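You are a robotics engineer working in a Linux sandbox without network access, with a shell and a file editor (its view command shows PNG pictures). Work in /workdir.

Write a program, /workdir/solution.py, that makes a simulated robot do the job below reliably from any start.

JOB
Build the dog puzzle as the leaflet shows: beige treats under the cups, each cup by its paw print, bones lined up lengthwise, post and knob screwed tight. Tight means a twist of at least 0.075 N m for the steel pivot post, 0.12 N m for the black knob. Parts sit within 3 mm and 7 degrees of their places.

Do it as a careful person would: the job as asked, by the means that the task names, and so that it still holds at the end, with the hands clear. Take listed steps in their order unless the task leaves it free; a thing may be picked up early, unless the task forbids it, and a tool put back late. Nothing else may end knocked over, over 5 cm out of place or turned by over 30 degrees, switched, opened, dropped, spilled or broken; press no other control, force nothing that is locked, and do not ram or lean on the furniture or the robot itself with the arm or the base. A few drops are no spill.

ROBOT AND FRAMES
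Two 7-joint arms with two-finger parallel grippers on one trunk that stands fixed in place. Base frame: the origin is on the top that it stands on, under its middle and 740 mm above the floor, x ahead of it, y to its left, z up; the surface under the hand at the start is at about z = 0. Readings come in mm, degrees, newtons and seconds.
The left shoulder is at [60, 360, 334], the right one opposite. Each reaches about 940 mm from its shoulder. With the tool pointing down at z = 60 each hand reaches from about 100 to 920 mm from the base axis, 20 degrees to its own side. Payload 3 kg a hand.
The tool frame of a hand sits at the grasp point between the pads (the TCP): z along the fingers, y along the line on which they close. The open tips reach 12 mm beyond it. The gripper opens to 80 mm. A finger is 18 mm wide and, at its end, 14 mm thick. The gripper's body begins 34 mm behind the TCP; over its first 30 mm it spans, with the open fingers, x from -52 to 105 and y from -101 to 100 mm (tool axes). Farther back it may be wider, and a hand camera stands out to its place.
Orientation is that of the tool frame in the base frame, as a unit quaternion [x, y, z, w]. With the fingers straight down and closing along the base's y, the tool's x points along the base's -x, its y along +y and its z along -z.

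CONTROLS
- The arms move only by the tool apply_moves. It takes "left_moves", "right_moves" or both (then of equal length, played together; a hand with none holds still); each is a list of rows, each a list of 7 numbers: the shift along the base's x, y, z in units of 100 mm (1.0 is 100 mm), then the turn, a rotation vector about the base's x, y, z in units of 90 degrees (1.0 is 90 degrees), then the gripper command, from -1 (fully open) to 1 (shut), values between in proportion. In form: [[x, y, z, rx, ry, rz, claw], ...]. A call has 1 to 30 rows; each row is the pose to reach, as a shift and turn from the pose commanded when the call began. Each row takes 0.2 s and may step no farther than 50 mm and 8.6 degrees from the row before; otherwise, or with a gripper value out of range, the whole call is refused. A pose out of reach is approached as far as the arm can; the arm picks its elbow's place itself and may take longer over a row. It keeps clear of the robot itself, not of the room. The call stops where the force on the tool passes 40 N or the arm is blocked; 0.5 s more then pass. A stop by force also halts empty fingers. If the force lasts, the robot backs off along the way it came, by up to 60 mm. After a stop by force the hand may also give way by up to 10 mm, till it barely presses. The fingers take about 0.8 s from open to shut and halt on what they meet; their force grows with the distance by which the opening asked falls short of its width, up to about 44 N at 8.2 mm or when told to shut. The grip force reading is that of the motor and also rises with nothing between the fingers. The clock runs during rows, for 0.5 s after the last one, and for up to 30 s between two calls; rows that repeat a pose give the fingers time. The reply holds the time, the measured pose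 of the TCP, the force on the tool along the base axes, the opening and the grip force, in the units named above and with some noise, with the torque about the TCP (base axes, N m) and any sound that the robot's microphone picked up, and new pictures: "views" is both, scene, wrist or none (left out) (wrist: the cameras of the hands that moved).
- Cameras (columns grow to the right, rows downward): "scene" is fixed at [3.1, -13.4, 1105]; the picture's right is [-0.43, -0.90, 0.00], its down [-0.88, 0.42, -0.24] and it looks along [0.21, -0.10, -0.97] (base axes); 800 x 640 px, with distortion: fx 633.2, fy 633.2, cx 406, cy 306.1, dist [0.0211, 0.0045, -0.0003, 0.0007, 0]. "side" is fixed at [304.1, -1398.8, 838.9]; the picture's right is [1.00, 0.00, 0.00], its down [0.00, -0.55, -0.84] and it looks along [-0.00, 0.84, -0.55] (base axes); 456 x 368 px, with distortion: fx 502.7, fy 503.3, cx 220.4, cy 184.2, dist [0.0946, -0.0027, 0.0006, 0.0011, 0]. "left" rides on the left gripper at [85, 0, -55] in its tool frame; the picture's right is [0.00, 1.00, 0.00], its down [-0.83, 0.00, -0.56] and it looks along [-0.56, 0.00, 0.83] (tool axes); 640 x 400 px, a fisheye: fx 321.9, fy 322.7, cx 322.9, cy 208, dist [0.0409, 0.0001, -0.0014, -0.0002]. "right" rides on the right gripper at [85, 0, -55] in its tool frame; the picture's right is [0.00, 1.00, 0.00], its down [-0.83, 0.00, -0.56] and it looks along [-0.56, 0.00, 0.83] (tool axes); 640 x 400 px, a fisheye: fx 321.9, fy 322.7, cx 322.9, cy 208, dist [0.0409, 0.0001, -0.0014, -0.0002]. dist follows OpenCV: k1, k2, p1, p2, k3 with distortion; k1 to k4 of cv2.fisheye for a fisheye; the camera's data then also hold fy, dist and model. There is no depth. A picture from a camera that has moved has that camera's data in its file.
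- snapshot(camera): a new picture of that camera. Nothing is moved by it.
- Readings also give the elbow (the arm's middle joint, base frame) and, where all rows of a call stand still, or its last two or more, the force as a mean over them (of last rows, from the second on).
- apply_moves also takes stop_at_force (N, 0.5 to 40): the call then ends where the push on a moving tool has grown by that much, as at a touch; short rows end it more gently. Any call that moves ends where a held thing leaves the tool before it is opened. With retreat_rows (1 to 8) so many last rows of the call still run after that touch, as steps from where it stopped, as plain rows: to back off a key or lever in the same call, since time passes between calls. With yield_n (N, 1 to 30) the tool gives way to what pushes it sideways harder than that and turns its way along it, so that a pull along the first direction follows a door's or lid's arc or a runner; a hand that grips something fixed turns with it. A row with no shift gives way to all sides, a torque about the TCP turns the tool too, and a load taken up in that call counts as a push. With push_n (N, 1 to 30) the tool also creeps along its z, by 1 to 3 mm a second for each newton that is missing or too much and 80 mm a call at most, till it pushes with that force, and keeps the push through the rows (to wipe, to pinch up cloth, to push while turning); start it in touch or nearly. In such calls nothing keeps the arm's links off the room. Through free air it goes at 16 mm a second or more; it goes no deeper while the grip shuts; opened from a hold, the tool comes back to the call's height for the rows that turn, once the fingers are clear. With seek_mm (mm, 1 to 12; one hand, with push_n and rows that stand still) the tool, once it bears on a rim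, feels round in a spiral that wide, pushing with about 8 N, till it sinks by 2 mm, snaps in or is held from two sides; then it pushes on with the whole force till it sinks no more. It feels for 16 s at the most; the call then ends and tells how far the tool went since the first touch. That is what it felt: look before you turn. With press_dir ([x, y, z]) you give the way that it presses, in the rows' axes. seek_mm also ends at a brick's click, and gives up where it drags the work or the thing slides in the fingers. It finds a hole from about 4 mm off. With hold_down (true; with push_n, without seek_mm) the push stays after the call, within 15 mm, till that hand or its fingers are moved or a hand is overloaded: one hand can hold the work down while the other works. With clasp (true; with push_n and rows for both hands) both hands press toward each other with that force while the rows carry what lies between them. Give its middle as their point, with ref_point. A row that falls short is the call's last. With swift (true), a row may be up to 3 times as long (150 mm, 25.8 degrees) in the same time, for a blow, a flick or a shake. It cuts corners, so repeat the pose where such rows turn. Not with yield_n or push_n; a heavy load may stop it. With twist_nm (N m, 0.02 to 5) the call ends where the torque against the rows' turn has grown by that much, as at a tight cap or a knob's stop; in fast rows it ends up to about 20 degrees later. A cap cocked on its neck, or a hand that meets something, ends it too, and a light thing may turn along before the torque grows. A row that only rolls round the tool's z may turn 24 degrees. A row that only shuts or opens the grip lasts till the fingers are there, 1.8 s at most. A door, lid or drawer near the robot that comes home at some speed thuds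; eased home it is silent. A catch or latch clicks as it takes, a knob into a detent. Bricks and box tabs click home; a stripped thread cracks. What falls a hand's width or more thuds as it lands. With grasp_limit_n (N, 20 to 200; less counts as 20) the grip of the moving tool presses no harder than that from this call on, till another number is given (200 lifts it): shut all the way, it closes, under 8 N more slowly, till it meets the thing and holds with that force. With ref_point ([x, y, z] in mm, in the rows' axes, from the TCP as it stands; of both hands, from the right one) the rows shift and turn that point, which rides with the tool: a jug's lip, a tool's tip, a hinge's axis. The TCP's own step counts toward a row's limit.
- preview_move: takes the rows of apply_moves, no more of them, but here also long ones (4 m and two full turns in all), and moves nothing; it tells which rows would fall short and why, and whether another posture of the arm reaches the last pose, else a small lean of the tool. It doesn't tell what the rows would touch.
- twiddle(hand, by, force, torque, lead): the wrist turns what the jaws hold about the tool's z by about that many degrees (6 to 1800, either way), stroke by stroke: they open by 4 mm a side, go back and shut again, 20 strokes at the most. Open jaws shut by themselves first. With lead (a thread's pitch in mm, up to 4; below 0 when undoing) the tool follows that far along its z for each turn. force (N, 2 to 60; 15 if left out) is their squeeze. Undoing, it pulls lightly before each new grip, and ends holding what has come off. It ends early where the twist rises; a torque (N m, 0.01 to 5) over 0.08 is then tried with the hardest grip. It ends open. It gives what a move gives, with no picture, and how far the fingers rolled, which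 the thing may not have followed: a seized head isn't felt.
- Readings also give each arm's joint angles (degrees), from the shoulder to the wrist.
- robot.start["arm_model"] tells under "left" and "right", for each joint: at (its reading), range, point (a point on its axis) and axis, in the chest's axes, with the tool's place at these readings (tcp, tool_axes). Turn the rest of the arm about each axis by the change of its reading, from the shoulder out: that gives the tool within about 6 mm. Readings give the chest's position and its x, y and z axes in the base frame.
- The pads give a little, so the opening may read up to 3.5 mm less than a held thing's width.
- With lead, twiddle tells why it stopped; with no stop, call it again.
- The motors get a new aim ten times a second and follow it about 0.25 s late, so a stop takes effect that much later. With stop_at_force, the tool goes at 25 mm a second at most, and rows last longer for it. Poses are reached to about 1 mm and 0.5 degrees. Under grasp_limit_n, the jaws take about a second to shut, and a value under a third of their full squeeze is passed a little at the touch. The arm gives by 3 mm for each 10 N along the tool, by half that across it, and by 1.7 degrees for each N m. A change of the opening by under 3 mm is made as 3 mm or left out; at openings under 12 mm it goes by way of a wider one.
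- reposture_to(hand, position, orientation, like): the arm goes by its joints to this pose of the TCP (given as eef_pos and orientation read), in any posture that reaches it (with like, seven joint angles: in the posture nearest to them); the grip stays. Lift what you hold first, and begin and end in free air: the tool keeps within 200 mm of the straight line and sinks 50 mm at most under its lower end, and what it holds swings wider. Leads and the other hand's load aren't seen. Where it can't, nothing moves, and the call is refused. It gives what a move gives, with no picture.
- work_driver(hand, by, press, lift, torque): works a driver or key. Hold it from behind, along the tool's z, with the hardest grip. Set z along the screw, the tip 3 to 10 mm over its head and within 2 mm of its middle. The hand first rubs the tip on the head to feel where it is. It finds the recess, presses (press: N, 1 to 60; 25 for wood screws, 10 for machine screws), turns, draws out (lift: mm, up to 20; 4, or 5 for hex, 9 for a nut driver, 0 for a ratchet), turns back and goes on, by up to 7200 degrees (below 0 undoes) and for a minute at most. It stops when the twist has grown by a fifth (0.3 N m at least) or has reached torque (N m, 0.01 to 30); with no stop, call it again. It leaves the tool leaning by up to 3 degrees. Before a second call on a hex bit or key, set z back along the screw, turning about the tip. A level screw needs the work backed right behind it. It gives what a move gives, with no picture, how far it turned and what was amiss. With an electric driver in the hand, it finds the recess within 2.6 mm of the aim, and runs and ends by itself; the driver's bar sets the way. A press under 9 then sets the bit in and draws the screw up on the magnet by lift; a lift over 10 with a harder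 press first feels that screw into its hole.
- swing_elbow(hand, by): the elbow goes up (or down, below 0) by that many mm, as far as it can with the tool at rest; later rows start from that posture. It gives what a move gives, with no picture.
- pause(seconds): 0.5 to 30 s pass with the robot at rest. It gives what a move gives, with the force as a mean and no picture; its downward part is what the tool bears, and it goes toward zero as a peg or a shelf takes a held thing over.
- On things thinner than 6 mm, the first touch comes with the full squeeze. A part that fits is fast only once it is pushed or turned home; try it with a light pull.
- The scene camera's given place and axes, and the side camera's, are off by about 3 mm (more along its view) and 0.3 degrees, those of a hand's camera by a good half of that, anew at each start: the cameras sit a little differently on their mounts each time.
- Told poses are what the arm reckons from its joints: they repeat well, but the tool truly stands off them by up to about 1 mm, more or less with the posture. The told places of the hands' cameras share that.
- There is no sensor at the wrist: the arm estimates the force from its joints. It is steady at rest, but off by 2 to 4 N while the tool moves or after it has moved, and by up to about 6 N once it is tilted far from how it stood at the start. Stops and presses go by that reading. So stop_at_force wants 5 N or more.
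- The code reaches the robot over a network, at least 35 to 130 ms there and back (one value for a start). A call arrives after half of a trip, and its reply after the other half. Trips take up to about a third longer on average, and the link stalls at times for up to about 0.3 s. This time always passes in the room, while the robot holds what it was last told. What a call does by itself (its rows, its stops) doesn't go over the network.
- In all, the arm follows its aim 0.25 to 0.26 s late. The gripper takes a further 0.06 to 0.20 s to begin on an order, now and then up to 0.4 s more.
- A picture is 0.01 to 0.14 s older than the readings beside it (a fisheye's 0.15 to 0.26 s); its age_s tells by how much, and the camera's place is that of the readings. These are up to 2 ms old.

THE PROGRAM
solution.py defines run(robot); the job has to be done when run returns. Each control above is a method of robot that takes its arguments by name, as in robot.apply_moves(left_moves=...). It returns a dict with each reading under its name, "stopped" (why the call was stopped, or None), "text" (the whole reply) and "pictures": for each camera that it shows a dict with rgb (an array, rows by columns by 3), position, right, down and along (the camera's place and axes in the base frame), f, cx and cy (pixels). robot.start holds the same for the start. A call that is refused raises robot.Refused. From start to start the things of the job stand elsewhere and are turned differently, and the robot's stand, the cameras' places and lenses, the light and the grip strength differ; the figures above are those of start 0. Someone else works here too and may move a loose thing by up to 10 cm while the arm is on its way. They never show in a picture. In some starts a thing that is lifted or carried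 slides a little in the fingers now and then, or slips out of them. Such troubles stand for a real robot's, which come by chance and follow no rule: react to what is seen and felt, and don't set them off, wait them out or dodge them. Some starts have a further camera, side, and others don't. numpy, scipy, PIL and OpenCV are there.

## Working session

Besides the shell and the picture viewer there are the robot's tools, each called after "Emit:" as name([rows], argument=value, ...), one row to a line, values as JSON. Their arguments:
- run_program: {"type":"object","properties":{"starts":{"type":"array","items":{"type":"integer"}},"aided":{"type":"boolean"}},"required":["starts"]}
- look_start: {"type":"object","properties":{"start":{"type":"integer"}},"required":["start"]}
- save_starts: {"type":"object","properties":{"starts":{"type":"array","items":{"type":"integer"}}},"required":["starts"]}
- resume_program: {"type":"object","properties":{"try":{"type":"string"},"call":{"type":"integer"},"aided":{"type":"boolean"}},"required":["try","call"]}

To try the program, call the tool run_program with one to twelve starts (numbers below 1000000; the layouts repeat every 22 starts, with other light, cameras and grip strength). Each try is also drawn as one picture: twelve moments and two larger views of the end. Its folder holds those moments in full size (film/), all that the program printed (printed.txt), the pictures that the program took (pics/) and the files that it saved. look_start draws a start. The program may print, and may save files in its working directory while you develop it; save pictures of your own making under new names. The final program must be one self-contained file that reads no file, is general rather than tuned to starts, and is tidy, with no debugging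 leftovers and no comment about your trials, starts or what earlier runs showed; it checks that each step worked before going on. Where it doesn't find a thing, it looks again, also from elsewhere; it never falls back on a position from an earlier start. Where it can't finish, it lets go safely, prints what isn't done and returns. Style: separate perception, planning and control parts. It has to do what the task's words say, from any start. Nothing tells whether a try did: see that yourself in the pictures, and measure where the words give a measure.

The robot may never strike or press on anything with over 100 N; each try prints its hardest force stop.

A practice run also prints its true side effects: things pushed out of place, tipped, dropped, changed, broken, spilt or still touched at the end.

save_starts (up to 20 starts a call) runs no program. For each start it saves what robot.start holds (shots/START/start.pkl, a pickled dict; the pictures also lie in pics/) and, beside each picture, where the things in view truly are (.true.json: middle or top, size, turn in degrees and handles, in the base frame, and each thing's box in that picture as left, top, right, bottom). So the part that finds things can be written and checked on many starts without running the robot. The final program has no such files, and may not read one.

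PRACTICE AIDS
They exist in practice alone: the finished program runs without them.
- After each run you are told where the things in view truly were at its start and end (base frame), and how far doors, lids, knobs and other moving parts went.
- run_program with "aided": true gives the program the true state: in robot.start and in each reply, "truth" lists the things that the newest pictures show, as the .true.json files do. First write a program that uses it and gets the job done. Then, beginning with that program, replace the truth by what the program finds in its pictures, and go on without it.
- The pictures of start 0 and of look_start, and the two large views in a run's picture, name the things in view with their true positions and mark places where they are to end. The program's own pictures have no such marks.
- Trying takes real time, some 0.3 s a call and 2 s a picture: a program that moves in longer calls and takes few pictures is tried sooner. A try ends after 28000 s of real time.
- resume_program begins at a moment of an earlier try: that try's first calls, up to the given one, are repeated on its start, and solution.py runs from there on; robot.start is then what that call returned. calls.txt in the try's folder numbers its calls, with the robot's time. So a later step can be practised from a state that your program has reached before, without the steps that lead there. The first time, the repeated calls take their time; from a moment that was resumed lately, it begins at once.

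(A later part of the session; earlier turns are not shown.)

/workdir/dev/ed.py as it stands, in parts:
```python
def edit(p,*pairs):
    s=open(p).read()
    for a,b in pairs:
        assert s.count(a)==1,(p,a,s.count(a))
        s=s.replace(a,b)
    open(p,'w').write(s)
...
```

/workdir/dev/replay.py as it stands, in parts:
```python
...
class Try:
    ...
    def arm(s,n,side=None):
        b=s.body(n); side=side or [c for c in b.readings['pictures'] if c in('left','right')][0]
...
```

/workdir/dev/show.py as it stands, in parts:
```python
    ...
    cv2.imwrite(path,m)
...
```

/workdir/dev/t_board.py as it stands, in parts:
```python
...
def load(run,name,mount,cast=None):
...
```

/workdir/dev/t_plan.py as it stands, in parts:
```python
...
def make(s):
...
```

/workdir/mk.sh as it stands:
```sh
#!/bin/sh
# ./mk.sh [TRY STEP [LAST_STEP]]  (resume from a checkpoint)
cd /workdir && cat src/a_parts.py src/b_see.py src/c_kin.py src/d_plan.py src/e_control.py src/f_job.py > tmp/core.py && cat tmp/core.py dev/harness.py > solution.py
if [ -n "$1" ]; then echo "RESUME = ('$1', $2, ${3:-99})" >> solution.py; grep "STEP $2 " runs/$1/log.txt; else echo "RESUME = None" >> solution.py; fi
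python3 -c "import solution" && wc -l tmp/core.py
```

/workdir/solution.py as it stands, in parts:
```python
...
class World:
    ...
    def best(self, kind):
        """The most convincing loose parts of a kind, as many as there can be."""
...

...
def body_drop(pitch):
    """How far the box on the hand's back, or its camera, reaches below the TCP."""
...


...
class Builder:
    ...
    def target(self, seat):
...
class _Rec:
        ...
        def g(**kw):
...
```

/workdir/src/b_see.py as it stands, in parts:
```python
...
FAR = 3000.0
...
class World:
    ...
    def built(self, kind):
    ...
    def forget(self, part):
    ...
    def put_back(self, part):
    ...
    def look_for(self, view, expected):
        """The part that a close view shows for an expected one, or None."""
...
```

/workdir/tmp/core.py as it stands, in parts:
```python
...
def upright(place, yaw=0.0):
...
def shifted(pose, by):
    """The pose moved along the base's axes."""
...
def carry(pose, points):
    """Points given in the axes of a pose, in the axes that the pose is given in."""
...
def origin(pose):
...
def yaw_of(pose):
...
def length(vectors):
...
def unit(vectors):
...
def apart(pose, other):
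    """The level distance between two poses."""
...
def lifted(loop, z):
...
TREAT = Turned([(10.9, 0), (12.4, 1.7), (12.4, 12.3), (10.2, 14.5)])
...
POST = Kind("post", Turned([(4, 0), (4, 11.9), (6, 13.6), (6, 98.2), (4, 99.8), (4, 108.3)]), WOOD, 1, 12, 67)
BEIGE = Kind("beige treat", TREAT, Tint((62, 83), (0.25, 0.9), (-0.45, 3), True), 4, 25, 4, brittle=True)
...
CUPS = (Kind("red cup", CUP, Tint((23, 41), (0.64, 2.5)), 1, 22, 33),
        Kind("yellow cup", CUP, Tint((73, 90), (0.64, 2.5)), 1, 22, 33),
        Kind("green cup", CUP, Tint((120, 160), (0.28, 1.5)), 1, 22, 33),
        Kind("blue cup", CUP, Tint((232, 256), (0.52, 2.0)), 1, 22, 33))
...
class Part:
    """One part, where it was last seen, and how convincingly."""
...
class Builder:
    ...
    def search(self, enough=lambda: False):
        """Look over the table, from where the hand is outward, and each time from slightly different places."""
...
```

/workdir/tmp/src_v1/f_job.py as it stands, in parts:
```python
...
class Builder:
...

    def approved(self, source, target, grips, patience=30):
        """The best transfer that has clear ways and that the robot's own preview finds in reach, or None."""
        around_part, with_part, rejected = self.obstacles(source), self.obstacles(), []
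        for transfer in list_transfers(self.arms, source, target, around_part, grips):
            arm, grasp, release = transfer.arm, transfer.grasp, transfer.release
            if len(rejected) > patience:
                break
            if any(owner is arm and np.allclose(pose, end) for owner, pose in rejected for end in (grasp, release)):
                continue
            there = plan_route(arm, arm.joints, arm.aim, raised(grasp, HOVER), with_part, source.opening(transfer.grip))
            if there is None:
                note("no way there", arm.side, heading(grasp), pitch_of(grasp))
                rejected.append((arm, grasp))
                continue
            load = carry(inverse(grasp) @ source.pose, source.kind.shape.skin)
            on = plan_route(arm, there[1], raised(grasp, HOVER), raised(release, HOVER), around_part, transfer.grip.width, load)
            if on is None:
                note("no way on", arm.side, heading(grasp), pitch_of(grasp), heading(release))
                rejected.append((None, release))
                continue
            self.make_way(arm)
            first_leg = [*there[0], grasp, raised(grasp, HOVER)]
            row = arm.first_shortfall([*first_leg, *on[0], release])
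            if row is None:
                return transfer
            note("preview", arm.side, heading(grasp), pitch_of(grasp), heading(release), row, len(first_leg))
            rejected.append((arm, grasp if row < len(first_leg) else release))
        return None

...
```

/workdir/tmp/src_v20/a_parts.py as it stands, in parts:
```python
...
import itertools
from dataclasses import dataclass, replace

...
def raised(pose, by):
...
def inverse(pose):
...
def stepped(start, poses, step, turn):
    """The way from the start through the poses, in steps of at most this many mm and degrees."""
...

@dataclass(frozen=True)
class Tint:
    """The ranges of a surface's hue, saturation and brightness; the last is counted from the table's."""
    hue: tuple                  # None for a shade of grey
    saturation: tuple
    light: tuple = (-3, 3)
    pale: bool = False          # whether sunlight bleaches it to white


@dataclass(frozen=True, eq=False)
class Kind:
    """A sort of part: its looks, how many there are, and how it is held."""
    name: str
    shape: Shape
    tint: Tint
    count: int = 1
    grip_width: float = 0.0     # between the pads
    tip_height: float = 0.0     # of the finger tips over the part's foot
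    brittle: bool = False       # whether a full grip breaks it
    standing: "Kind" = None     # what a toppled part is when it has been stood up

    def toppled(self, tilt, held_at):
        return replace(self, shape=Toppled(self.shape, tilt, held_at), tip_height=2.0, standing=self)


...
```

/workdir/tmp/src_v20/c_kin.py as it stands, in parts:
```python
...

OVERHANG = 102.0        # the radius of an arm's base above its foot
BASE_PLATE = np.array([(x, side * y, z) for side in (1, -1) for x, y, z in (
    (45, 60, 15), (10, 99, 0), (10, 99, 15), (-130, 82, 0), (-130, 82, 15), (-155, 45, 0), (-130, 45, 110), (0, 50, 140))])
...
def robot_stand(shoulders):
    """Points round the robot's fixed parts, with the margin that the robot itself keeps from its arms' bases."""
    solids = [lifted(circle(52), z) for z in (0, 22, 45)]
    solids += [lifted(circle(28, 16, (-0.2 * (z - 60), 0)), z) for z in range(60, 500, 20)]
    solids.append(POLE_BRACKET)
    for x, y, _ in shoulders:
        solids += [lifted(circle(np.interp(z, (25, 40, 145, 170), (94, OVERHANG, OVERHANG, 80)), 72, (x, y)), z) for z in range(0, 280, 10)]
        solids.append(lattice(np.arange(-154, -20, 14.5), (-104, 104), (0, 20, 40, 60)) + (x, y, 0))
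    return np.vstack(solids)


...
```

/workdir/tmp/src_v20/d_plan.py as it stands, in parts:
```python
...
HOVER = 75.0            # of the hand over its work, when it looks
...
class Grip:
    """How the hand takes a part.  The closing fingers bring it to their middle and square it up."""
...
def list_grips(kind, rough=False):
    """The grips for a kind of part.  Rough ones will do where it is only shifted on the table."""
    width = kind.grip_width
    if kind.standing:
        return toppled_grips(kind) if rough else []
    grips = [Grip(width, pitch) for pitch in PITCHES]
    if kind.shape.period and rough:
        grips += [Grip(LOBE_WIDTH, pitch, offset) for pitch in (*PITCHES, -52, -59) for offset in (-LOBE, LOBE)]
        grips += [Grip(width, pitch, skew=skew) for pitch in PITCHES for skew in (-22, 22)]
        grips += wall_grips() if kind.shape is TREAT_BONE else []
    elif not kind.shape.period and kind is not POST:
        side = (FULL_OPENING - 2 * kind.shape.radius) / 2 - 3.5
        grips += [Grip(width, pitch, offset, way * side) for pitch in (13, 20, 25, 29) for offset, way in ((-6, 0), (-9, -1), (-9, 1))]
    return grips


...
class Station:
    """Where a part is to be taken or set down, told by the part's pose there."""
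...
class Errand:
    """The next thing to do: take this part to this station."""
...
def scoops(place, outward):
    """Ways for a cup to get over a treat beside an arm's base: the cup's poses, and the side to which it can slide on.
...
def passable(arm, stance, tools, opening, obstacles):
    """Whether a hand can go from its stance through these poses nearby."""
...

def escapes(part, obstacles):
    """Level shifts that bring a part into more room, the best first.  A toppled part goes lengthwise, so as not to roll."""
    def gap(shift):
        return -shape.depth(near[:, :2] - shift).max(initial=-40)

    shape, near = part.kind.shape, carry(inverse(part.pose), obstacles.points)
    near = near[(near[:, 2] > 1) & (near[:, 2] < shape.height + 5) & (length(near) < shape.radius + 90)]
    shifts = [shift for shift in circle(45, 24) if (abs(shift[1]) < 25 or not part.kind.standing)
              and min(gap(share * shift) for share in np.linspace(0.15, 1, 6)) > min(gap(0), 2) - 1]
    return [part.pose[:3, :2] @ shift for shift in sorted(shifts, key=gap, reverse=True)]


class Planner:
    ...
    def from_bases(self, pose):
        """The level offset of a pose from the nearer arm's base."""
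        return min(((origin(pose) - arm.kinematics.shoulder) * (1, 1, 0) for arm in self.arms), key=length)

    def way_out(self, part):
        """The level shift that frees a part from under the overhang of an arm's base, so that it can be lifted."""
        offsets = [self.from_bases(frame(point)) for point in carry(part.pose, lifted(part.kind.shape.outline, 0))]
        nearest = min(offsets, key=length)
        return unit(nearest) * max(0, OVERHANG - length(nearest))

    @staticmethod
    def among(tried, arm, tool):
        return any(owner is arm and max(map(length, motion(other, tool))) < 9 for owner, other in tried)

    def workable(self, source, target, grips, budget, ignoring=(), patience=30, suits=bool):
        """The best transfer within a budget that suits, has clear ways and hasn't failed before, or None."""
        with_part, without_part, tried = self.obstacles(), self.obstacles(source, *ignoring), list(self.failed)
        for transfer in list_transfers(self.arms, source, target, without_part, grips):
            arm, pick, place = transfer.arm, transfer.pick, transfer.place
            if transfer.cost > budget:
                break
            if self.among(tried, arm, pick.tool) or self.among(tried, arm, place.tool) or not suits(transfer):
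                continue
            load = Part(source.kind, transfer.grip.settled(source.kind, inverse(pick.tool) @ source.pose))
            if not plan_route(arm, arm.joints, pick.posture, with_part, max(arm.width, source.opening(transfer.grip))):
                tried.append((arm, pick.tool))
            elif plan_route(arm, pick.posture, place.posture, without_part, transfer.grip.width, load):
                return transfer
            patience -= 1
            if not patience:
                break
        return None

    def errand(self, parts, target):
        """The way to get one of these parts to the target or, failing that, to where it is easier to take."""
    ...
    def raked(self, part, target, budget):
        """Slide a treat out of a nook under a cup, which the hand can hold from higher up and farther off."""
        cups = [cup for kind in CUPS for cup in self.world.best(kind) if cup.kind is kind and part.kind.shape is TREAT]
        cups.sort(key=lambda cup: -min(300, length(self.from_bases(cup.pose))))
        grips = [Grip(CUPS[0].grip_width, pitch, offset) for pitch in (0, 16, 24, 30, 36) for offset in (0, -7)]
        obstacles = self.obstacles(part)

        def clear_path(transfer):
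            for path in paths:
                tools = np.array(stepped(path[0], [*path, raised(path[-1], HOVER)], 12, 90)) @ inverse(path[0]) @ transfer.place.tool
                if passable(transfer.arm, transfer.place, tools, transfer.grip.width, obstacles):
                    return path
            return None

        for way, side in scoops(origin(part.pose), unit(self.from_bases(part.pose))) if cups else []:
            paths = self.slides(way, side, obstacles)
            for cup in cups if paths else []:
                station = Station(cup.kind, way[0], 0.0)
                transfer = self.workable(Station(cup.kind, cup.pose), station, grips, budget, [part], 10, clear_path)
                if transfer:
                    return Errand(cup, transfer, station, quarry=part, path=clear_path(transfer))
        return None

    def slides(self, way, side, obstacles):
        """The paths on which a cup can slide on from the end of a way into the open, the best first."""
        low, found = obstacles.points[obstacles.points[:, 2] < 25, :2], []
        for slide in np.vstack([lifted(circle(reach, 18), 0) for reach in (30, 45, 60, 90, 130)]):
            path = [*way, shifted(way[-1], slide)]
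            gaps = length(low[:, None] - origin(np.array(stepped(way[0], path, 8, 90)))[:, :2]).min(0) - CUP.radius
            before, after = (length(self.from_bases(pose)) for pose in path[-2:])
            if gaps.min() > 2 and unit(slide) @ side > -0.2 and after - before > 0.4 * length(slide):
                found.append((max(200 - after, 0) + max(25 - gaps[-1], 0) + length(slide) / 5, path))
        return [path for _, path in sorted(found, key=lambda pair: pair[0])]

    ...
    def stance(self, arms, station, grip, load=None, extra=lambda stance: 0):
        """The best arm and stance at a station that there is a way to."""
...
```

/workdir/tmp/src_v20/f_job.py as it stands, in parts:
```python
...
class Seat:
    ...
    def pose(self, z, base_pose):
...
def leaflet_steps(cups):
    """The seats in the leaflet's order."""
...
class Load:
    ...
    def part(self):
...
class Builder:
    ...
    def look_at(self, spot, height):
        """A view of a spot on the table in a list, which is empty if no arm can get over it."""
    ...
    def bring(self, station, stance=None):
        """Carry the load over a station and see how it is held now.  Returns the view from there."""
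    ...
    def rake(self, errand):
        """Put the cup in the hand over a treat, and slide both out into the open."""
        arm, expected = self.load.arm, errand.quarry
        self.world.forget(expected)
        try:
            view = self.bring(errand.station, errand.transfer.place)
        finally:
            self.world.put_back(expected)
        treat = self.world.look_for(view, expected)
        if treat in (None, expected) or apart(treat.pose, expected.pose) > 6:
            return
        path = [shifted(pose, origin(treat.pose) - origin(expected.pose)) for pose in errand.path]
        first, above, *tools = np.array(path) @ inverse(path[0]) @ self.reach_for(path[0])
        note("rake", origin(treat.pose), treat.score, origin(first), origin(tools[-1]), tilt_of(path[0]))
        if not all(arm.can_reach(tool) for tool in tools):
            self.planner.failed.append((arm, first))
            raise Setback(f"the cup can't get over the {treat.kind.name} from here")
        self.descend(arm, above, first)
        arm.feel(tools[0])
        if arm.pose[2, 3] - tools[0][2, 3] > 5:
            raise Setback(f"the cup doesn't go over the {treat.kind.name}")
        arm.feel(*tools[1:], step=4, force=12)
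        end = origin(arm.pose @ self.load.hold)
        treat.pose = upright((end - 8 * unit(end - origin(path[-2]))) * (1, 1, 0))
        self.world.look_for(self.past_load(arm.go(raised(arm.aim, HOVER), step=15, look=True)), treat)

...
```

```bash
cd /workdir && python3 - <<'EOF'
import sys; sys.path.insert(0,'dev')
from ed import *
edit('src/c_kin.py',
 ("OVERHANG = 102.0        # the radius of an arm's base above its foot\n",
  "BASE_RADIUS, OVERHANG = 94.0, 102.0     # the radii of an arm's base at its foot and above it\n"),
 ("(94, OVERHANG, OVERHANG, 80)), 72, (x, y)), z) for z in range(0, 280, 10)]",
  "(BASE_RADIUS, OVERHANG, OVERHANG, 80)), 72, (x, y)), z)\n                   for z in range(0, 280, 10)]"))
edit('src/d_plan.py',
 ("""for offset, way in ((-6, 0), (-9, -1), (-9, 1))]
""","""for offset, way in ((-6, 0), (-9, -1), (-9, 1))]
        grips += [Grip(width, pitch) for pitch in (-50, -55)]
"""),
 ("""        grips = [Grip(CUPS[0].grip_width, pitch, offset) for pitch in (0, 16, 24, 30, 36) for offset in (0, -7)]
        obstacles = self.obstacles(part)
""","""        grips = [Grip(CUPS[0].grip_width, *lean) for lean in (*itertools.product((0, 16, 24, 30, 36), (0, -7)), (-57, 0), (-64, 0))]
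        obstacles = self.obstacles(part)
"""),
 ("scoops(origin(part.pose), unit(self.from_bases(part.pose))) if cups","scoops(self.nook(part), unit(self.from_bases(part.pose))) if cups"),
 ('''    @staticmethod
    def among(''','''    def nook(self, treat):
        """The place of a treat beside an arm's base.  It can't lie within that base, even where it seems to."""
        offset = self.from_bases(treat.pose)
        return origin(treat.pose) + unit(offset) * max(0, BASE_RADIUS + TREAT.radius + 2.2 - length(offset))

    @staticmethod
    def among('''))
edit('src/f_job.py',
 ("""        arm, expected = self.load.arm, errand.quarry
        self.world.forget(expected)
        try:
            view = self.bring(errand.station, errand.transfer.place)
        finally:
            self.world.put_back(expected)
        treat = self.world.look_for(view, expected)
        if treat in (None, expected) or apart(treat.pose, expected.pose) > 6:
            return
        path = [shifted(pose, origin(treat.pose) - origin(expected.pose)) for pose in errand.path]
""","""        arm, expected = self.load.arm, errand.quarry
        views = self.look_at(origin(expected.pose)[:2], 190) if self.load.grip.pitch < 0 else []      # leaning back, the cup hides it
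        self.world.forget(expected)
        try:
            views.append(self.bring(errand.station, errand.transfer.place))
        finally:
            self.world.put_back(expected)
        treat = self.world.look_for(views[0], expected)
        if treat in (None, expected) or apart(treat.pose, expected.pose) > 9:
            return
        path = [shifted(pose, self.planner.nook(treat) - self.planner.nook(expected)) for pose in errand.path]
"""))
EOF
./mk.sh; cat > dev/t_nook.py <<'EOF'
"""is there a plan for a treat close to the left base?  LAYOUT dists bearings"""
import sys; sys.path.insert(0,'dev')
import os; os.environ['OMP_NUM_THREADS']=os.environ['OPENBLAS_NUM_THREADS']='1'
from t_plan import *
import multiprocessing as mp
B=make(int(sys.argv[1])); W=B.world; pl=B.planner
LOOSE=[p for p in W.loose if p.kind is not BEIGE]
def one(a):
    dist,bearing=a; t=time.time()
    treat=Part(BEIGE,upright((60+dist*np.cos(np.radians(bearing)),360+dist*np.sin(np.radians(bearing)),0)))
    W.loose=[p for p in LOOSE if apart(p.pose,treat.pose)>70]+[treat]; seat=leaflet_steps(CUPS)[3]
    try:
        e=pl.errand([treat],Station(BEIGE,seat.pose(seat.release,W.board.pose),4.0))
        r=('rake%d'%len(e.path) if e.quarry else 'drag' if e.dragging else 'stage' if e.staging else 'direct')+f' {e.transfer.arm.side[0]}{e.transfer.grip.pitch} c{e.transfer.cost:.0f}'
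    except Unreachable: r='NONE'
    print(bearing,dist,r,f'({time.time()-t:.0f}s)',flush=True)
D=[float(x) for x in sys.argv[2].split(',')]; Bs=[float(x) for x in sys.argv[3].split(',')]
with mp.Pool(2) as P: P.map(one,[(d,b) for b in Bs for d in D],1)
EOF
time timeout 500 python3 dev/t_nook.py 9 105,116,126,136,150 14,45,80
```

```text
2385 tmp/core.py
14.0 116.0 direct r29 c47 (4s)
14.0 126.0 direct r25 c37 (5s)
14.0 136.0 direct r24 c24 (4s)
14.0 150.0 direct r24 c22 (4s)
45.0 105.0 rake6 l-64 c19 (15s)
45.0 116.0 rake4 l-57 c23 (17s)
14.0 105.0 rake6 r36 c13 (51s)
45.0 126.0 rake4 l-64 c20 (6s)
45.0 136.0 direct l-55 c53 (4s)
45.0 150.0 direct l-45 c45 (5s)
80.0 105.0 rake6 l-57 c19 (6s)
80.0 116.0 rake4 l-64 c22 (6s)
80.0 126.0 rake4 l-64 c20 (6s)
80.0 136.0 direct l-55 c45 (4s)
80.0 150.0 direct l-50 c33 (5s)
real	1m14.077s
user	2m20.883s
sys	0m0.322s
```

```bash
cd /workdir && python3 - <<'EOF'
import sys; sys.path.insert(0,'dev')
from ed import *
edit('src/d_plan.py',
 ("        grips += [Grip(width, pitch) for pitch in (-50, -55)]\n","        grips += [Grip(width, pitch) for pitch in (-50, -55) if rough]\n"))
EOF
cat > dev/scen_own.py <<'EOF'


# dev scenario: treats within 160 mm of the left base are only handled by the left arm leaning far back
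_list_transfers0 = list_transfers
def list_transfers(arms, source, target, obstacles, grips):
    if min(length(origin(s.pose)[:2] - (60, 360)) for s in (source, target)) < 160 and not (source.kind in CUPS and target.gap):
        arms, grips = arms[:1], [g for g in grips if g.pitch < -48]
    return _list_transfers0(arms, source, target, obstacles, grips)
_STATE['to'] = 3
EOF
./mk.sh; cat > tmp/r2.py <<'EOF'
import sys; sys.path.insert(0,'dev')
import os; os.environ['OMP_NUM_THREADS']=os.environ['OPENBLAS_NUM_THREADS']='1'
from t_plan import *
import replay, multiprocessing as mp
replay._STATE={}; exec(open('dev/scen_own.py').read(), vars(replay))
def one(s):
    B=make(s); W=B.world; pl=B.planner; t=time.time()
    treat=min(W.best(BEIGE),key=lambda p:length(pl.from_bases(p.pose))); W.loose=[p for p in W.loose if p.kind is not BEIGE or p is treat]; seat=leaflet_steps(CUPS)[3]
    try:
        e=pl.errand([treat],Station(BEIGE,seat.pose(seat.release,W.board.pose),4.0))
        r=('rake%d'%len(e.path) if e.quarry else 'drag' if e.dragging else 'stage' if e.staging else 'direct')+f' {e.transfer.arm.side[0]}{e.transfer.grip.pitch} c{e.transfer.cost:.0f}'
    except Unreachable: r='NONE'
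    print(s,origin(treat.pose),r,f'({time.time()-t:.0f}s)',flush=True)
with mp.Pool(2) as P: P.map(one,[9,12,4,20,18],1)
EOF
timeout 500 python3 tmp/r2.py; cat dev/scen_own.py >> solution.py; python3 -c "import solution"
```

```text
2385 tmp/core.py
12 [177. 327.   0.] rake4 l-57 c21 (1s)
board moved [11.82  0.32  2.2 ] 0.14 0.97 0.95
4 [188. 377.   0.] rake4 l-64 c19 (1s)
board moved [-7.66  5.16  0.23] -0.2 1.0 1.0
20 [178. 298.   0.] rake4 l-57 c19 (1s)
18 [200. 409.   0.] rake4 l-57 c18 (4s)
9 [165. 387.   0.] rake6 l-64 c23 (142s)
```

Emit:
run_program(starts=[427,430,422], aided=true)

```text
start 427: the program ran to its end; ended at 290 s after 127 calls; force stops 0; side effects: none; picture: runs/095_start427/film.png
truly, at the start (base frame, mm): puzzle board middle [284.0, 186.0, 15.0], turned 96.0 degrees; beige dog treat middle [165.0, 387.0, 8.0], turned -107.0 degrees; red hiding cup middle [351.0, 669.0, 26.0], turned 18.0 degrees; beige dog treat middle [314.0, 522.0, 8.0], turned 87.0 degrees; blue hiding cup middle [212.0, 555.0, 26.0], turned -111.0 degrees; beige dog treat middle [272.0, 395.0, 8.0], turned 32.0 degrees; yellow hiding cup middle [463.0, 345.0, 26.0], turned 100.0 degrees; beige dog treat middle [239.0, 448.0, 8.0], turned -70.0 degrees; green hiding cup middle [596.0, 528.0, 26.0], turned -156.0 degrees; orange treat bone middle [122.0, -106.0, 11.0], turned -98.0 degrees; brown dog treat middle [381.0, 392.0, 8.0], turned -105.0 degrees; brown dog treat middle [438.0, 451.0, 8.0], turned 166.0 degrees; teal treat bone middle [322.0, -114.0, 11.0], turned -111.0 degrees; brown dog treat middle [502.0, 463.0, 8.0], turned -94.0 degrees; brown dog treat middle [324.0, 441.0, 8.0], turned 28.0 degrees; white cover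 bone middle [431.0, -178.0, 8.0], turned -79.0 degrees
truly, at the end (base frame, mm): puzzle board middle [284.0, 186.0, 15.0], turned 96.0 degrees; beige dog treat middle [231.0, 303.0, 22.0], turned -61.0 degrees; red hiding cup middle [350.0, 670.0, 26.0], turned 32.0 degrees; beige dog treat middle [339.0, 69.0, 22.0], turned -88.0 degrees; blue hiding cup middle [212.0, 555.0, 26.0], turned -111.0 degrees; beige dog treat middle [255.0, 61.0, 22.0], turned 98.0 degrees; yellow hiding cup middle [463.0, 345.0, 26.0], turned 100.0 degrees; beige dog treat middle [314.0, 312.0, 22.0], turned -50.0 degrees; green hiding cup middle [596.0, 528.0, 26.0], turned -156.0 degrees; orange treat bone middle [122.0, -106.0, 11.0], turned -98.0 degrees; brown dog treat middle [381.0, 392.0, 8.0], turned -105.0 degrees; brown dog treat middle [438.0, 451.0, 8.0], turned 166.0 degrees; teal treat bone middle [322.0, -114.0, 11.0], turned -111.0 degrees; brown dog treat middle [502.0, 463.0, 8.0], turned -94.0 degrees; brown dog treat middle [324.0, 441.0, 8.0], turned 28.0 degrees; white cover bone middle [431.0, -178.0, 8.0], turned -79.0 degrees

start 430: the program ran to its end; ended at 299 s after 145 calls; force stops 0; side effects: none; picture: runs/095_start430/film.png
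truly, at the start (base frame, mm): puzzle board middle [305.0, 190.0, 15.0], turned -90.0 degrees; beige dog treat middle [177.0, 327.0, 8.0], turned -55.0 degrees; red hiding cup middle [348.0, 604.0, 26.0], turned 112.0 degrees; beige dog treat middle [195.0, 508.0, 8.0], turned -141.0 degrees; blue hiding cup middle [231.0, 593.0, 26.0], turned 146.0 degrees; beige dog treat middle [282.0, 460.0, 8.0], turned -82.0 degrees; yellow hiding cup middle [472.0, 282.0, 26.0], turned -12.0 degrees; beige dog treat middle [224.0, 425.0, 8.0], turned -110.0 degrees; green hiding cup middle [473.0, 597.0, 26.0], turned -95.0 degrees; orange treat bone middle [157.0, -70.0, 11.0], turned -21.0 degrees; brown dog treat middle [416.0, 398.0, 8.0], turned 157.0 degrees; brown dog treat middle [344.0, 521.0, 8.0], turned 135.0 degrees; teal treat bone middle [288.0, -92.0, 11.0], turned -90.0 degrees; brown dog treat middle [581.0, 287.0, 8.0], turned 101.0 degrees; brown dog treat middle [473.0, 397.0, 8.0], turned -77.0 degrees; white cover bone middle [455.0, -164.0, 8.0], turned 81.0 degrees
truly, at the end (base frame, mm): puzzle board middle [305.0, 190.0, 15.0], turned -90.0 degrees; beige dog treat middle [347.0, 68.0, 22.0], turned -63.0 degrees; red hiding cup middle [348.0, 604.0, 26.0], turned 109.0 degrees; beige dog treat middle [347.0, 312.0, 22.0], turned -126.0 degrees; blue hiding cup middle [231.0, 593.0, 26.0], turned 146.0 degrees; beige dog treat middle [263.0, 311.0, 22.0], turned 69.0 degrees; yellow hiding cup middle [472.0, 282.0, 26.0], turned -12.0 degrees; beige dog treat middle [261.0, 67.0, 22.0], turned -50.0 degrees; green hiding cup middle [473.0, 597.0, 26.0], turned -95.0 degrees; orange treat bone middle [157.0, -70.0, 11.0], turned -21.0 degrees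; brown dog treat middle [416.0, 398.0, 8.0], turned 157.0 degrees; brown dog treat middle [344.0, 521.0, 8.0], turned 135.0 degrees; teal treat bone middle [288.0, -92.0, 11.0], turned -90.0 degrees; brown dog treat middle [581.0, 287.0, 8.0], turned 101.0 degrees; brown dog treat middle [473.0, 397.0, 8.0], turned -77.0 degrees; white cover bone middle [455.0, -164.0, 8.0], turned 81.0 degrees

start 422: the program ran to its end; ended at 270 s after 139 calls; force stops 0; side effects: none; picture: runs/095_start422/film.png
truly, at the start (base frame, mm): puzzle board middle [257.0, 181.0, 15.0], turned 89.0 degrees; beige dog treat middle [188.0, 377.0, 8.0], turned 138.0 degrees; red hiding cup middle [318.0, 570.0, 26.0], turned -77.0 degrees; beige dog treat middle [149.0, 477.0, 8.0], turned -141.0 degrees; blue hiding cup middle [132.0, 587.0, 26.0], turned 16.0 degrees; beige dog treat middle [241.0, 419.0, 8.0], turned -47.0 degrees; yellow hiding cup middle [425.0, 359.0, 26.0], turned -111.0 degrees; beige dog treat middle [283.0, 481.0, 8.0], turned -108.0 degrees; green hiding cup middle [532.0, 568.0, 26.0], turned 165.0 degrees; orange treat bone middle [210.0, -105.0, 11.0], turned 80.0 degrees; brown dog treat middle [357.0, 391.0, 8.0], turned -80.0 degrees; brown dog treat middle [356.0, 439.0, 8.0], turned 144.0 degrees; teal treat bone middle [305.0, -137.0, 11.0], turned -98.0 degrees; brown dog treat middle [516.0, 343.0, 8.0], turned 75.0 degrees; brown dog treat middle [452.0, 542.0, 8.0], turned -93.0 degrees; white cover bone middle [434.0, -200.0, 8.0], turned -31.0 degrees
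truly, at the end (base frame, mm): puzzle board middle [257.0, 181.0, 15.0], turned 89.0 degrees; beige dog treat middle [217.0, 303.0, 22.0], turned 83.0 degrees; red hiding cup middle [320.0, 570.0, 26.0], turned -122.0 degrees; beige dog treat middle [302.0, 302.0, 22.0], turned -119.0 degrees; blue hiding cup middle [132.0, 587.0, 26.0], turned 16.0 degrees; beige dog treat middle [213.0, 59.0, 22.0], turned 26.0 degrees; yellow hiding cup middle [425.0, 359.0, 26.0], turned -111.0 degrees; beige dog treat middle [297.0, 58.0, 22.0], turned -123.0 degrees; green hiding cup middle [532.0, 568.0, 26.0], turned 165.0 degrees; orange treat bone middle [210.0, -105.0, 11.0], turned 80.0 degrees; brown dog treat middle [357.0, 391.0, 8.0], turned -80.0 degrees; brown dog treat middle [356.0, 439.0, 8.0], turned 144.0 degrees; teal treat bone middle [305.0, -137.0, 11.0], turned -98.0 degrees; brown dog treat middle [516.0, 343.0, 8.0], turned 75.0 degrees; brown dog treat middle [452.0, 542.0, 8.0], turned -93.0 degrees; white cover bone middle [434.0, -200.0, 8.0], turned -31.0 degrees
```

```bash
cd /workdir; for r in runs/095_*; do echo == $r; grep -E " plan | rake |PRINT|pv:|REFUSED|stopped|bottom|held|END" $r/log.txt | sed 's/Grip(width=[0-9.]*, //; s/, side=.*wall=False)//' | cut -c1-170 | awk '/pitch=-[56]/{f=1} f' | head -24; done
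```

```text
== runs/095_start422
#55 t123 plan red cup [317.4 569.0 0.0] left 17.68 -15.00 pitch=-57, offset=0 [-23.0 15.5 0.8 138.8 -31.4 78.4 -15.4] 45.00 [155.8 485.6 24.0]
#61 t135 bottom [317.2 570.8 0.6] 0.83 0.84 [-39.0 0.3 25.1]
#68 t144 held [-0.0 0.2 -0.4] [-0.2 0.1 -0.0] 0.87 0.59 20.80
#69 t144 rake [147.8 476.5 0.0] 0.45 [155.1 485.7 70.7] [174.3 520.3 49.2] 0.00
#77 t160 held [-0.6 -0.1 0.1] [0.1 0.5 -0.0] 0.87 0.59 20.80
#82 t169 plan beige treat [170.9 517.0 0.0] left 15.59 15.00 pitch=-45, offset=0.0 [-43.7 -0.8 3.1 165.7 -20.9 58.9 -7.6] 29.23 direct
#86 t179 bottom [171.4 517.1 1.9] 0.93 1.00 [-12.3 0.1 12.0]
#91 t186 held [-0.3 0.1 -1.1] [-0.0 0.2 0.0] 0.86 0.87 23.40
#97 t195 plan red cup [318.0 570.9 0.0] left 17.11 60.00 pitch=-64, offset=0 [-46.6 25.5 -0.1 124.9 12.0 93.0 6.4] 15.00 [198.5 378.6 24.0]
#101 t203 bottom [318.0 570.4 0.8] 0.88 0.77 [-41.2 0.4 19.5]
#108 t213 held [-0.3 -0.1 0.7] [-0.1 -0.1 0.0] 0.92 0.55 20.80
#109 t213 rake [185.3 377.2 0.0] 0.43 [196.8 378.3 68.8] [260.3 435.5 47.3] 0.00
#117 t229 held [-0.1 -0.1 -0.2] [-0.1 0.1 -0.0] 0.91 0.55 20.80
#122 t238 plan beige treat [256.1 432.6 0.0] left 17.29 30.00 pitch=-45, offset=0.0 [-23.1 3.2 -0.6 159.7 5.1 62.1 2.0] -15.91 direct
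#126 t250 bottom [256.2 433.1 2.1] 0.95 1.00 [-11.6 0.2 11.5]
#131 t258 held [0.2 0.1 -1.1] [-0.0 -0.4 -0.0] 0.78 0.88 23.40
#139 t270 END real 307.44 cpu 36.87
== runs/095_start427
#72 t156 plan red cup [351.3 669.6 0.0] left 23.87 -15.00 pitch=-64, offset=0 [-29.7 28.3 0.4 120.8 -39.1 87.5 -21.0] 15.02 [182.8 406.7 30.0]
#78 t199 bottom [350.7 669.7 0.7] 0.79 0.83 [-40.5 -0.1 20.3]
#90 t220 held [0.2 -0.1 -0.1] [-0.0 0.3 -0.0] 0.90 0.58 20.90
#91 t220 rake [164.9 387.1 0.0] 0.48 [179.0 421.4 72.6] [263.0 423.1 52.6] 20.00
#102 t240 held [-0.6 0.0 0.5] [-0.1 1.0 0.0] 0.72 0.59 20.90
#107 t249 plan beige treat [259.6 405.1 0.0] right 10.69 135.00 pitch=8, offset=0.0 [53.5 67.5 37.1 58.3 -31.2 59.5 -50.2] 170.86 direct
#113 t267 bottom [262.6 407.2 0.9] 0.95 1.00 [3.1 0.2 15.8]
#118 t275 held [0.2 0.3 -0.7] [-0.2 -0.1 -0.0] 0.93 0.73 23.20
#127 t290 END real 459.09 cpu 183.13
== runs/095_start430
#73 t166 plan red cup [348.1 599.9 0.0] left 20.67 -45.00 pitch=-57, offset=0 [-20.5 12.8 1.1 144.0 -54.2 69.2 -22.1] -15.00 [189.0 322.1 24.0]
#79 t179 bottom [347.1 603.9 0.6] 0.88 0.80 [-39.0 0.4 25.4]
#86 t189 held [-0.2 0.4 0.3] [-0.0 0.1 0.0] 0.93 0.53 20.70
#87 t189 rake [175.7 328.2 0.0] 0.48 [187.8 324.7 70.3] [166.9 237.7 48.8] 0.00
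#95 t208 held [0.0 0.2 -0.2] [-0.1 -0.0 0.0] 0.85 0.53 20.70
#100 t217 plan red cup [347.0 603.8 0.0] left 15.85 30.00 pitch=-57, offset=0 [-37.1 26.7 0.1 119.0 -5.9 91.0 -3.9] -30.00 [182.4 264.8 24.0]
#104 t225 bottom [346.8 604.3 0.4] 0.90 0.76 [-38.9 0.5 25.0]
#111 t235 held [0.3 -0.2 0.1] [0.1 0.0 -0.0] 0.89 0.49 20.70
#112 t235 rake [170.9 267.1 0.0] 0.47 [180.2 260.3 70.2] [186.3 204.6 48.7] 0.00
#120 t252 held [0.1 0.2 0.1] [-0.2 0.1 -0.0] 0.94 0.50 20.70
#125 t261 plan beige treat [182.8 229.7 0.0] right 4.58 165.00 pitch=0, offset=0.0 [78.3 29.7 -0.0 115.7 0.1 34.5 -86.8] 149.85 direct
#131 t276 bottom [184.9 221.9 2.0] 0.81 1.00 [0.7 -0.5 14.6]
#136 t284 held [-0.7 -0.6 -1.1] [0.1 -0.5 -0.0] 0.86 0.73 23.10
#145 t299 END real 324.28 cpu 35.40
```

```bash
cd /workdir && cp -r src tmp/src_v21 && ./mk.sh && cat dev/t_moved.py | head -50; python3 - <<'EOF'
import json,numpy as np,glob
from collections import defaultdict
d=defaultdict(list); B=[]
for s in range(22):
    T=json.load(open(f'/workdir/shots/{s}/pics/000_scene.true.json'))['things']; b=T[0]['centre']; B.append((*b[:2],T[0]['yaw']))
    for k,t in enumerate(T[1:]): d[k,t['name']].append((t['centre'][0],t['centre'][1]-b[1]))
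print(np.array(sorted(B,key=lambda b:b[1])).T.round())
for k,v in d.items(): v=np.array(v); print(k,v.min(0),v.max(0))
EOF
```

```text
2385 tmp/core.py
"""Offline: can a part still be taken after it was moved by 5-10 cm?"""
import sys; sys.path.insert(0,'dev')
import os; os.environ['OMP_NUM_THREADS']=os.environ['OPENBLAS_NUM_THREADS']='1'
from t_plan import *
import multiprocessing as mp
cv2.setNumThreads(1)
def one(s):
    rng=np.random.default_rng(s); B=make(s); W=B.world; out=[]
    for seat in leaflet_steps((CUPS[0],CUPS[3],CUPS[1],CUPS[2])):
        k=seat.kind
        if W.best(k) and k is not POST:
            part=W.best(k)[0]
            if k.count>1: part=max(W.best(k),key=lambda p:length(B.planner.from_bases(p.pose)))
            home=part.pose; near=length(B.planner.from_bases(home))<330
            done=0
            for tr in range(60):
                if done>=(4 if k is ORANGE else 2 if near else 1) or k.count>1: break
                a=rng.uniform(0,2*np.pi); d=rng.uniform(50,100); part.pose=shifted(home,(d*np.cos(a),d*np.sin(a),0))
                low=B.planner.obstacles(part).points; low=low[low[:,2]<k.shape.height+5]
                loc=carry(inverse(part.pose),low[length(low[:,:2]-origin(part.pose)[:2])<k.shape.radius+15])
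                if len(loc) and k.shape.depth(loc).max()>-4 or overlap(part,W.board) or origin(part.pose)[0]<30: continue
                done+=1; tg=Station(k,seat.pose(seat.release,W.built(seat.base).pose),4.0); t0=time.time()
                try: e=B.planner.errand([part],tg); res='ok' if e.station is tg else 'staged'; c=e.transfer.cost
                except Setback: res='FAIL'; c=0
                out.append((s,k.name,origin(home)[:2].round(),origin(part.pose)[:2].round(),round(yaw_of(part.pose)),res,round(c),round(time.time()-t0)))
                if res=='FAIL': print(out[-1],flush=True)
            part.pose=home; W.forget(part)
        W.post_in_block&=k is not POST
        W.fitted.append(Part(k,seat.pose(seat.rest,W.built(seat.base).pose)))
    return out
if __name__=='__main__':
    with mp.Pool(2) as P: res=sum(P.map(one,range(22),1),[])
    pickle.dump(res,open('tmp/moved.pkl','wb'))
    for k in sorted({r[1] for r in res}):
        R=[r for r in res if r[1]==k]; print(k,len(R),'fail',sum(r[5]=='FAIL' for r in R),'staged',sum(r[5]=='staged' for r in R),'awkward',sum(r[6]>100 for r in R))
[[ 279.  285.  318.  261.  321.  279.  294.  303.  264.  298.  286.  322.
   260.  300.  324.  286.  323.  305.  277.  257.  284.  305.]
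 [-247. -228. -225. -222. -222. -220. -219. -211. -210. -208. -190. -186.
  -185. -184. -133. -121.  -21.  -10.   81.  181.  186.  190.]
 [  91.  -80.  -89.  -87.  -87.  -95.  -96. -100.   73.  -91.  -95.  -93.
   -84.  -86.  -88.  -83.  -92.  -90.  -78.   89.   96.  -90.]]
(0, 'beige dog treat') [111.  86.] [215. 279.]
(1, 'red hiding cup') [286. 361.] [460. 490.]
(2, 'beige dog treat') [ 43. 201.] [372. 357.]
(3, 'blue hiding cup') [ 81. 220.] [348. 458.]
(4, 'beige dog treat') [169. 137.] [401. 273.]
(5, 'yellow hiding cup') [425. -21.] [588. 178.]
(6, 'beige dog treat') [178. 195.] [431. 370.]
(7, 'green hiding cup') [374. 259.] [637. 495.]
(8, 'orange treat bone') [ 111. -366.] [ 217. -216.]
(9, 'brown dog treat') [228. 121.] [472. 262.]
(10, 'brown dog treat') [242. 217.] [479. 391.]
(11, 'teal treat bone') [ 276. -365.] [ 344. -262.]
(12, 'brown dog treat') [327.  52.] [632. 339.]
(13, 'brown dog treat') [300. 173.] [576. 366.]
(14, 'white cover bone') [ 386. -448.] [ 473. -238.]
```

```bash
cd /workdir && cat > dev/t_shift.py <<'EOF'
"""Offline: the known layouts shifted sideways; can the parts that come to lie near a base still be taken?  FIRST LAST seeds"""
import sys; sys.path.insert(0,'dev')
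import os; os.environ['OMP_NUM_THREADS']=os.environ['OPENBLAS_NUM_THREADS']='1'
from t_plan import *
import replay; replay.note=lambda *a: None
import multiprocessing as mp, signal
cv2.setNumThreads(1)
class Slow(Exception): pass
def alarm(*a): raise Slow
def world(seed):
    rng=np.random.default_rng(seed); s=seed%22; B=make(s); W=B.world
    for _ in range(200):
        dy=rng.uniform(-250,200)-W.board.pose[1,3]; poses=[shifted(p.pose,(0,dy,0)) for p in W.loose]
        pts=np.vstack([carry(q,lifted(p.kind.shape.outline,0)) for p,q in zip(W.loose,poses)])[:,:2]
        if abs(dy)>30 and min(length(pts-(60,y)).min() for y in(360,-360))>96 and length(pts).min()>60: break
    for p in (W.board,*W.loose): p.pose=shifted(p.pose,(0,dy,0))
    W.leaflet=W.leaflet+(0,dy,0); by=W.board.pose[1,3]; W.table=np.array([(-FAR,min(by-650,-480)),(770,max(448,by+660))])
    return B
def one(seed):
    signal.signal(signal.SIGALRM,alarm)
    B=world(seed); W=B.world; pl=B.planner; out=[]; t0=time.time()
    for seat in leaflet_steps((CUPS[0],CUPS[3],CUPS[1],CUPS[2])):
        k=seat.kind; nm=k.name[:3]; tg=Station(k,seat.pose(seat.release,W.built(seat.base).pose),4.0)
        if W.best(k):
            part=max(W.best(k),key=lambda p:length(pl.from_bases(p.pose)))
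            if length(pl.from_bases(part.pose))<215+k.shape.radius or length(origin(part.pose)[:2])<150:
                signal.alarm(60)
                try:
                    e=pl.errand([part],tg); out.append(nm+':'+('rake' if e.quarry else 'drag' if e.dragging else 'stage' if e.staging else 'ok')+('!' if e.transfer.cost>100 else ''))
                except (Setback,Slow) as x: out.append(f'{nm}:{"SLOW" if isinstance(x,Slow) else "FAIL"}{origin(part.pose)[:2].round()}y{yaw_of(part.pose):.0f}')
                signal.alarm(0)
            W.forget(part)
        W.post_in_block&=k is not POST
        W.fitted.append(Part(k,seat.pose(seat.rest,W.built(seat.base).pose)))
    print(seed,origin(W.board.pose)[:2].round(),f'{time.time()-t0:.0f}s',*out,flush=True)
if __name__=='__main__':
    with mp.Pool(2) as P: P.map(one,range(int(sys.argv[1]),int(sys.argv[2])),1)
EOF
timeout 560 python3 dev/t_shift.py 0 88 > tmp/shift.txt 2>&1; wc -l tmp/shift.txt; grep -E "FAIL|SLOW|drag|!" tmp/shift.txt; grep -oE "[a-z]{3}:[a-zA-Z!]+" tmp/shift.txt | sort | uniq -c | tr '\n' ' '
```

```text
53 tmp/shift.txt
1 [279. 178.] 76s bei:ok bei:rake bei:SLOW[166. 402.]y159 blu:ok ora:ok
5 [260. 112.] 39s bei:ok bei:ok bei:FAIL[117. 264.]y-7 blu:stage ora:ok
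20 [ 315. -248.] 36s bei:ok ora:stage col:FAIL[ 168. -306.]y0
22 [318. 180.] 89s bei:rake bei:SLOW[112. 412.]y-60 ora:ok bro:ok col:ok
36 [316.  79.] 33s bei:ok bei:ok bei:ok bei:rake blu:FAIL[163. 421.]y33 ora:ok tea:ok
42 [ 315. -247.] 38s bei:ok ora:stage col:FAIL[ 168. -305.]y0
40 [277. 165.] 69s bei:ok bei:SLOW[121. 268.]y136 bro:ok
44 [318. -82.] 7s bei:ok blu:ok ora:FAIL[ 112. -385.]y80 tea:ok
      1 bei:FAIL       3 bei:SLOW      74 bei:ok      12 bei:rake       1 blu:FAIL      29 blu:ok       4 blu:stage       9 bro:ok       2 col:FAIL       3 col:ok       1 ora:FAIL      28 ora:ok      23 ora:stage       1 red:ok       5 spa:ok      24 tea:ok 
```

```bash
cd /workdir && python3 - <<'EOF'
import sys; sys.path.insert(0,'dev')
from ed import *
s=open('src/d_plan.py').read()
a=s.index("        obstacles = self.obstacles(part)\n\n        def clear_path"); b=s.index("    def slides(self, way, side, obstacles):")
s=s[:a]+'''        obstacles = self.obstacles(part)
        for way, side in scoops(self.nook(part), unit(self.from_bases(part.pose))) if cups else []:
            scoop = Scoop(CUPS[0], way[0], 0.0, way, self.slides(way, side, obstacles))
            for cup in cups if scoop.ends else []:
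                transfer = self.workable(Station(cup.kind, cup.pose), scoop, grips, budget, [part], 10)
                if transfer:
                    return Errand(cup, transfer, scoop, quarry=part, path=scoop.path(transfer.arm, transfer.place, obstacles))
        return None

'''+s[b:]
open('src/d_plan.py','w').write(s)
edit('src/d_plan.py',
 ('''        """The paths on which a cup can slide on from the end of a way into the open, the best first."""''',
  '''        """The poses in the open to which a cup can slide on from the end of a way, the best first."""'''),
 ("+ length(slide) / 5, path))\n        return [path for _, path in sorted(found","+ length(slide) / 5, path[-1]))\n        return [end for _, end in sorted(found"),
 ("patience=30, suits=bool):\n        \"\"\"The best transfer within a budget that suits, has clear ways","patience=30):\n        \"\"\"The best transfer within a budget that has clear ways"),
 (" or self.among(tried, arm, place.tool) or not suits(transfer):"," or self.among(tried, arm, place.tool):"),
 ('''def escapes(part, obstacles):''','''@dataclass
class Scoop(Station):
    """Where a cup sets out on its way over a treat, with the poses to which it may slide on from there."""
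    way: list = ()
    ends: list = ()
    known: dict = field(default_factory=dict)

    def path(self, arm, stance, obstacles):
        """The cup's poses on the best path that the hand can follow from this stance, or None."""
        def clear(start, *poses):
            tools = np.array(stepped(start, poses, 12, 90)) @ inverse(self.pose) @ stance.tool
            return passable(arm, stance, tools, self.kind.grip_width, obstacles)

        ends = self.ends if clear(self.pose, *self.way) else []
        return next(([*self.way, end] for end in ends if clear(self.way[-1], end, raised(end, HOVER))), None)

    def stances(self, arm, grip, obstacles):
        if (arm, grip) not in self.known:
            stances = super().stances(arm, grip, obstacles)
            self.known[arm, grip] = [stance for stance in stances if self.path(arm, stance, obstacles)]
        return self.known[arm, grip]


def escapes(part, obstacles):'''),
 ("        grips += [Grip(width, pitch) for pitch in (-50, -55) if rough]\n",
  "        grips += [Grip(width, pitch) for pitch in (-50, -55, -64) if rough and body_drop(pitch) < kind.tip_height + 12]\n"))
edit('src/a_parts.py',("from dataclasses import dataclass, replace","from dataclasses import dataclass, field, replace"))
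edit('dev/t_shift.py',("    for p in (W.board,*W.loose)","    else: return None\n    for p in (W.board,*W.loose)"),
 ("    B=world(seed); W=B.world;","    B=world(seed)\n    if B is None: return\n    W=B.world;"),
 ("P.map(one,range(int(sys.argv[1]),int(sys.argv[2])),1)","P.map(one,eval(sys.argv[1]),1)"),("signal.alarm(60)","signal.alarm(100)"))
EOF
./mk.sh; python3 -c "
import solution as s
print([(p,round(s.body_drop(p),1)) for p in (-50,-55,-64)])"; timeout 500 python3 dev/t_shift.py "[1,5,20,22,36,40,44,9]"
```

```text
2399 tmp/core.py
[(-50, np.float64(8.3)), (-55, np.float64(14.5)), (-64, np.float64(25.3))]
1 [279. 178.] 18s bei:ok bei:rake bei:rake blu:ok ora:ok
5 [260. 112.] 31s bei:ok bei:ok bei:FAIL[117. 264.]y-7 blu:stage ora:ok
20 [ 315. -248.] 34s bei:ok ora:stage col:FAIL[ 168. -306.]y0
40 [277. 165.] 17s bei:ok bei:rake bro:ok
9 [284. 100.] 10s bei:ok bei:ok bei:rake blu:ok ora:ok
```

```bash
cd /workdir && python3 - <<'EOF'
import glob,re,json,numpy as np
from collections import defaultdict
d=defaultdict(dict)
for f in sorted(glob.glob('runs/08*/log.txt')+glob.glob('runs/094*/log.txt')):
    s=int(re.search(r'start(\d+)',f)[1])%22; b=json.load(open(f'shots/{s}/pics/000_scene.true.json'))['things'][0]['centre']
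    for k in ('collar','spacer','knob','post'):
        m=re.search(rf'plan {k} \[(\S+) (\S+)',open(f).read())
        if m: d[k].setdefault(s,(round(float(m[1])),round(float(m[2])-b[1]),round(min(np.hypot(float(m[1])-60,float(m[2])-y) for y in(360,-360)))))
for k in d: print(k,*[f'{s}:{v}' for s,v in sorted(d[k].items())])
EOF
```

```text
collar 0:(156, -24, 146) 1:(561, 200, 605) 2:(532, 183, 557) 3:(346, 265, 399) 4:(494, 30, 459) 5:(452, 123, 492) 6:(542, 72, 524) 7:(533, 60, 559) 8:(402, 224, 495) 9:(485, -192, 553) 10:(452, 194, 430) 11:(539, 82, 533) 12:(583, 236, 528) 13:(118, 10, 193) 14:(512, -22, 466) 15:(507, -67, 475) 16:(549, -73, 495) 17:(163, 128, 288) 18:(489, 81, 472) 19:(504, 110, 525) 20:(176, -59, 303) 21:(514, -22, 471)
spacer 0:(536, -47, 484) 1:(492, 32, 465) 2:(498, 0, 453) 3:(515, -315, 475) 4:(448, 103, 396) 5:(546, 260, 563) 6:(476, 368, 471) 7:(503, 181, 535) 8:(561, 95, 552) 9:(470, -2, 447) 10:(154, 114, 273) 11:(140, -27, 149) 12:(165, -20, 217) 13:(467, -1, 442) 14:(193, -10, 184) 15:(221, -213, 162) 16:(428, 136, 466) 17:(451, 83, 451) 18:(432, 6, 461) 19:(323, 261, 391) 20:(560, 114, 566) 21:(455, 104, 469)
knob 0:(485, -238, 437) 1:(424, -151, 364) 2:(511, -193, 458) 3:(508, -243, 453) 4:(453, -221, 506) 5:(407, -290, 366) 6:(519, -34, 469) 7:(440, -192, 383) 8:(421, -3, 385) 9:(427, -166, 500) 10:(472, -180, 445) 11:(429, -177, 370) 12:(423, -210, 497) 13:(507, -311, 468) 14:(452, -170, 393) 15:(512, -236, 452) 16:(454, -205, 398) 17:(505, -233, 455) 18:(500, -167, 518) 19:(462, -249, 410) 20:(454, -169, 429) 21:(461, -227, 409)
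post 0:(451, -101, 392) 1:(452, -106, 393) 2:(450, -78, 392) 3:(451, -143, 392) 4:(450, -107, 483) 5:(451, -139, 392) 6:(450, -98, 391) 7:(450, -103, 413) 8:(450, -102, 392) 9:(452, -112, 485) 10:(451, -118, 455) 11:(450, -117, 392) 12:(451, -115, 483) 13:(451, -139, 393) 14:(448, -104, 389) 15:(451, -93, 413) 16:(451, -115, 392) 17:(449, -106, 391) 18:(449, -108, 512) 19:(449, -134, 391) 20:(449, -104, 454) 21:(452, -113, 393)
```

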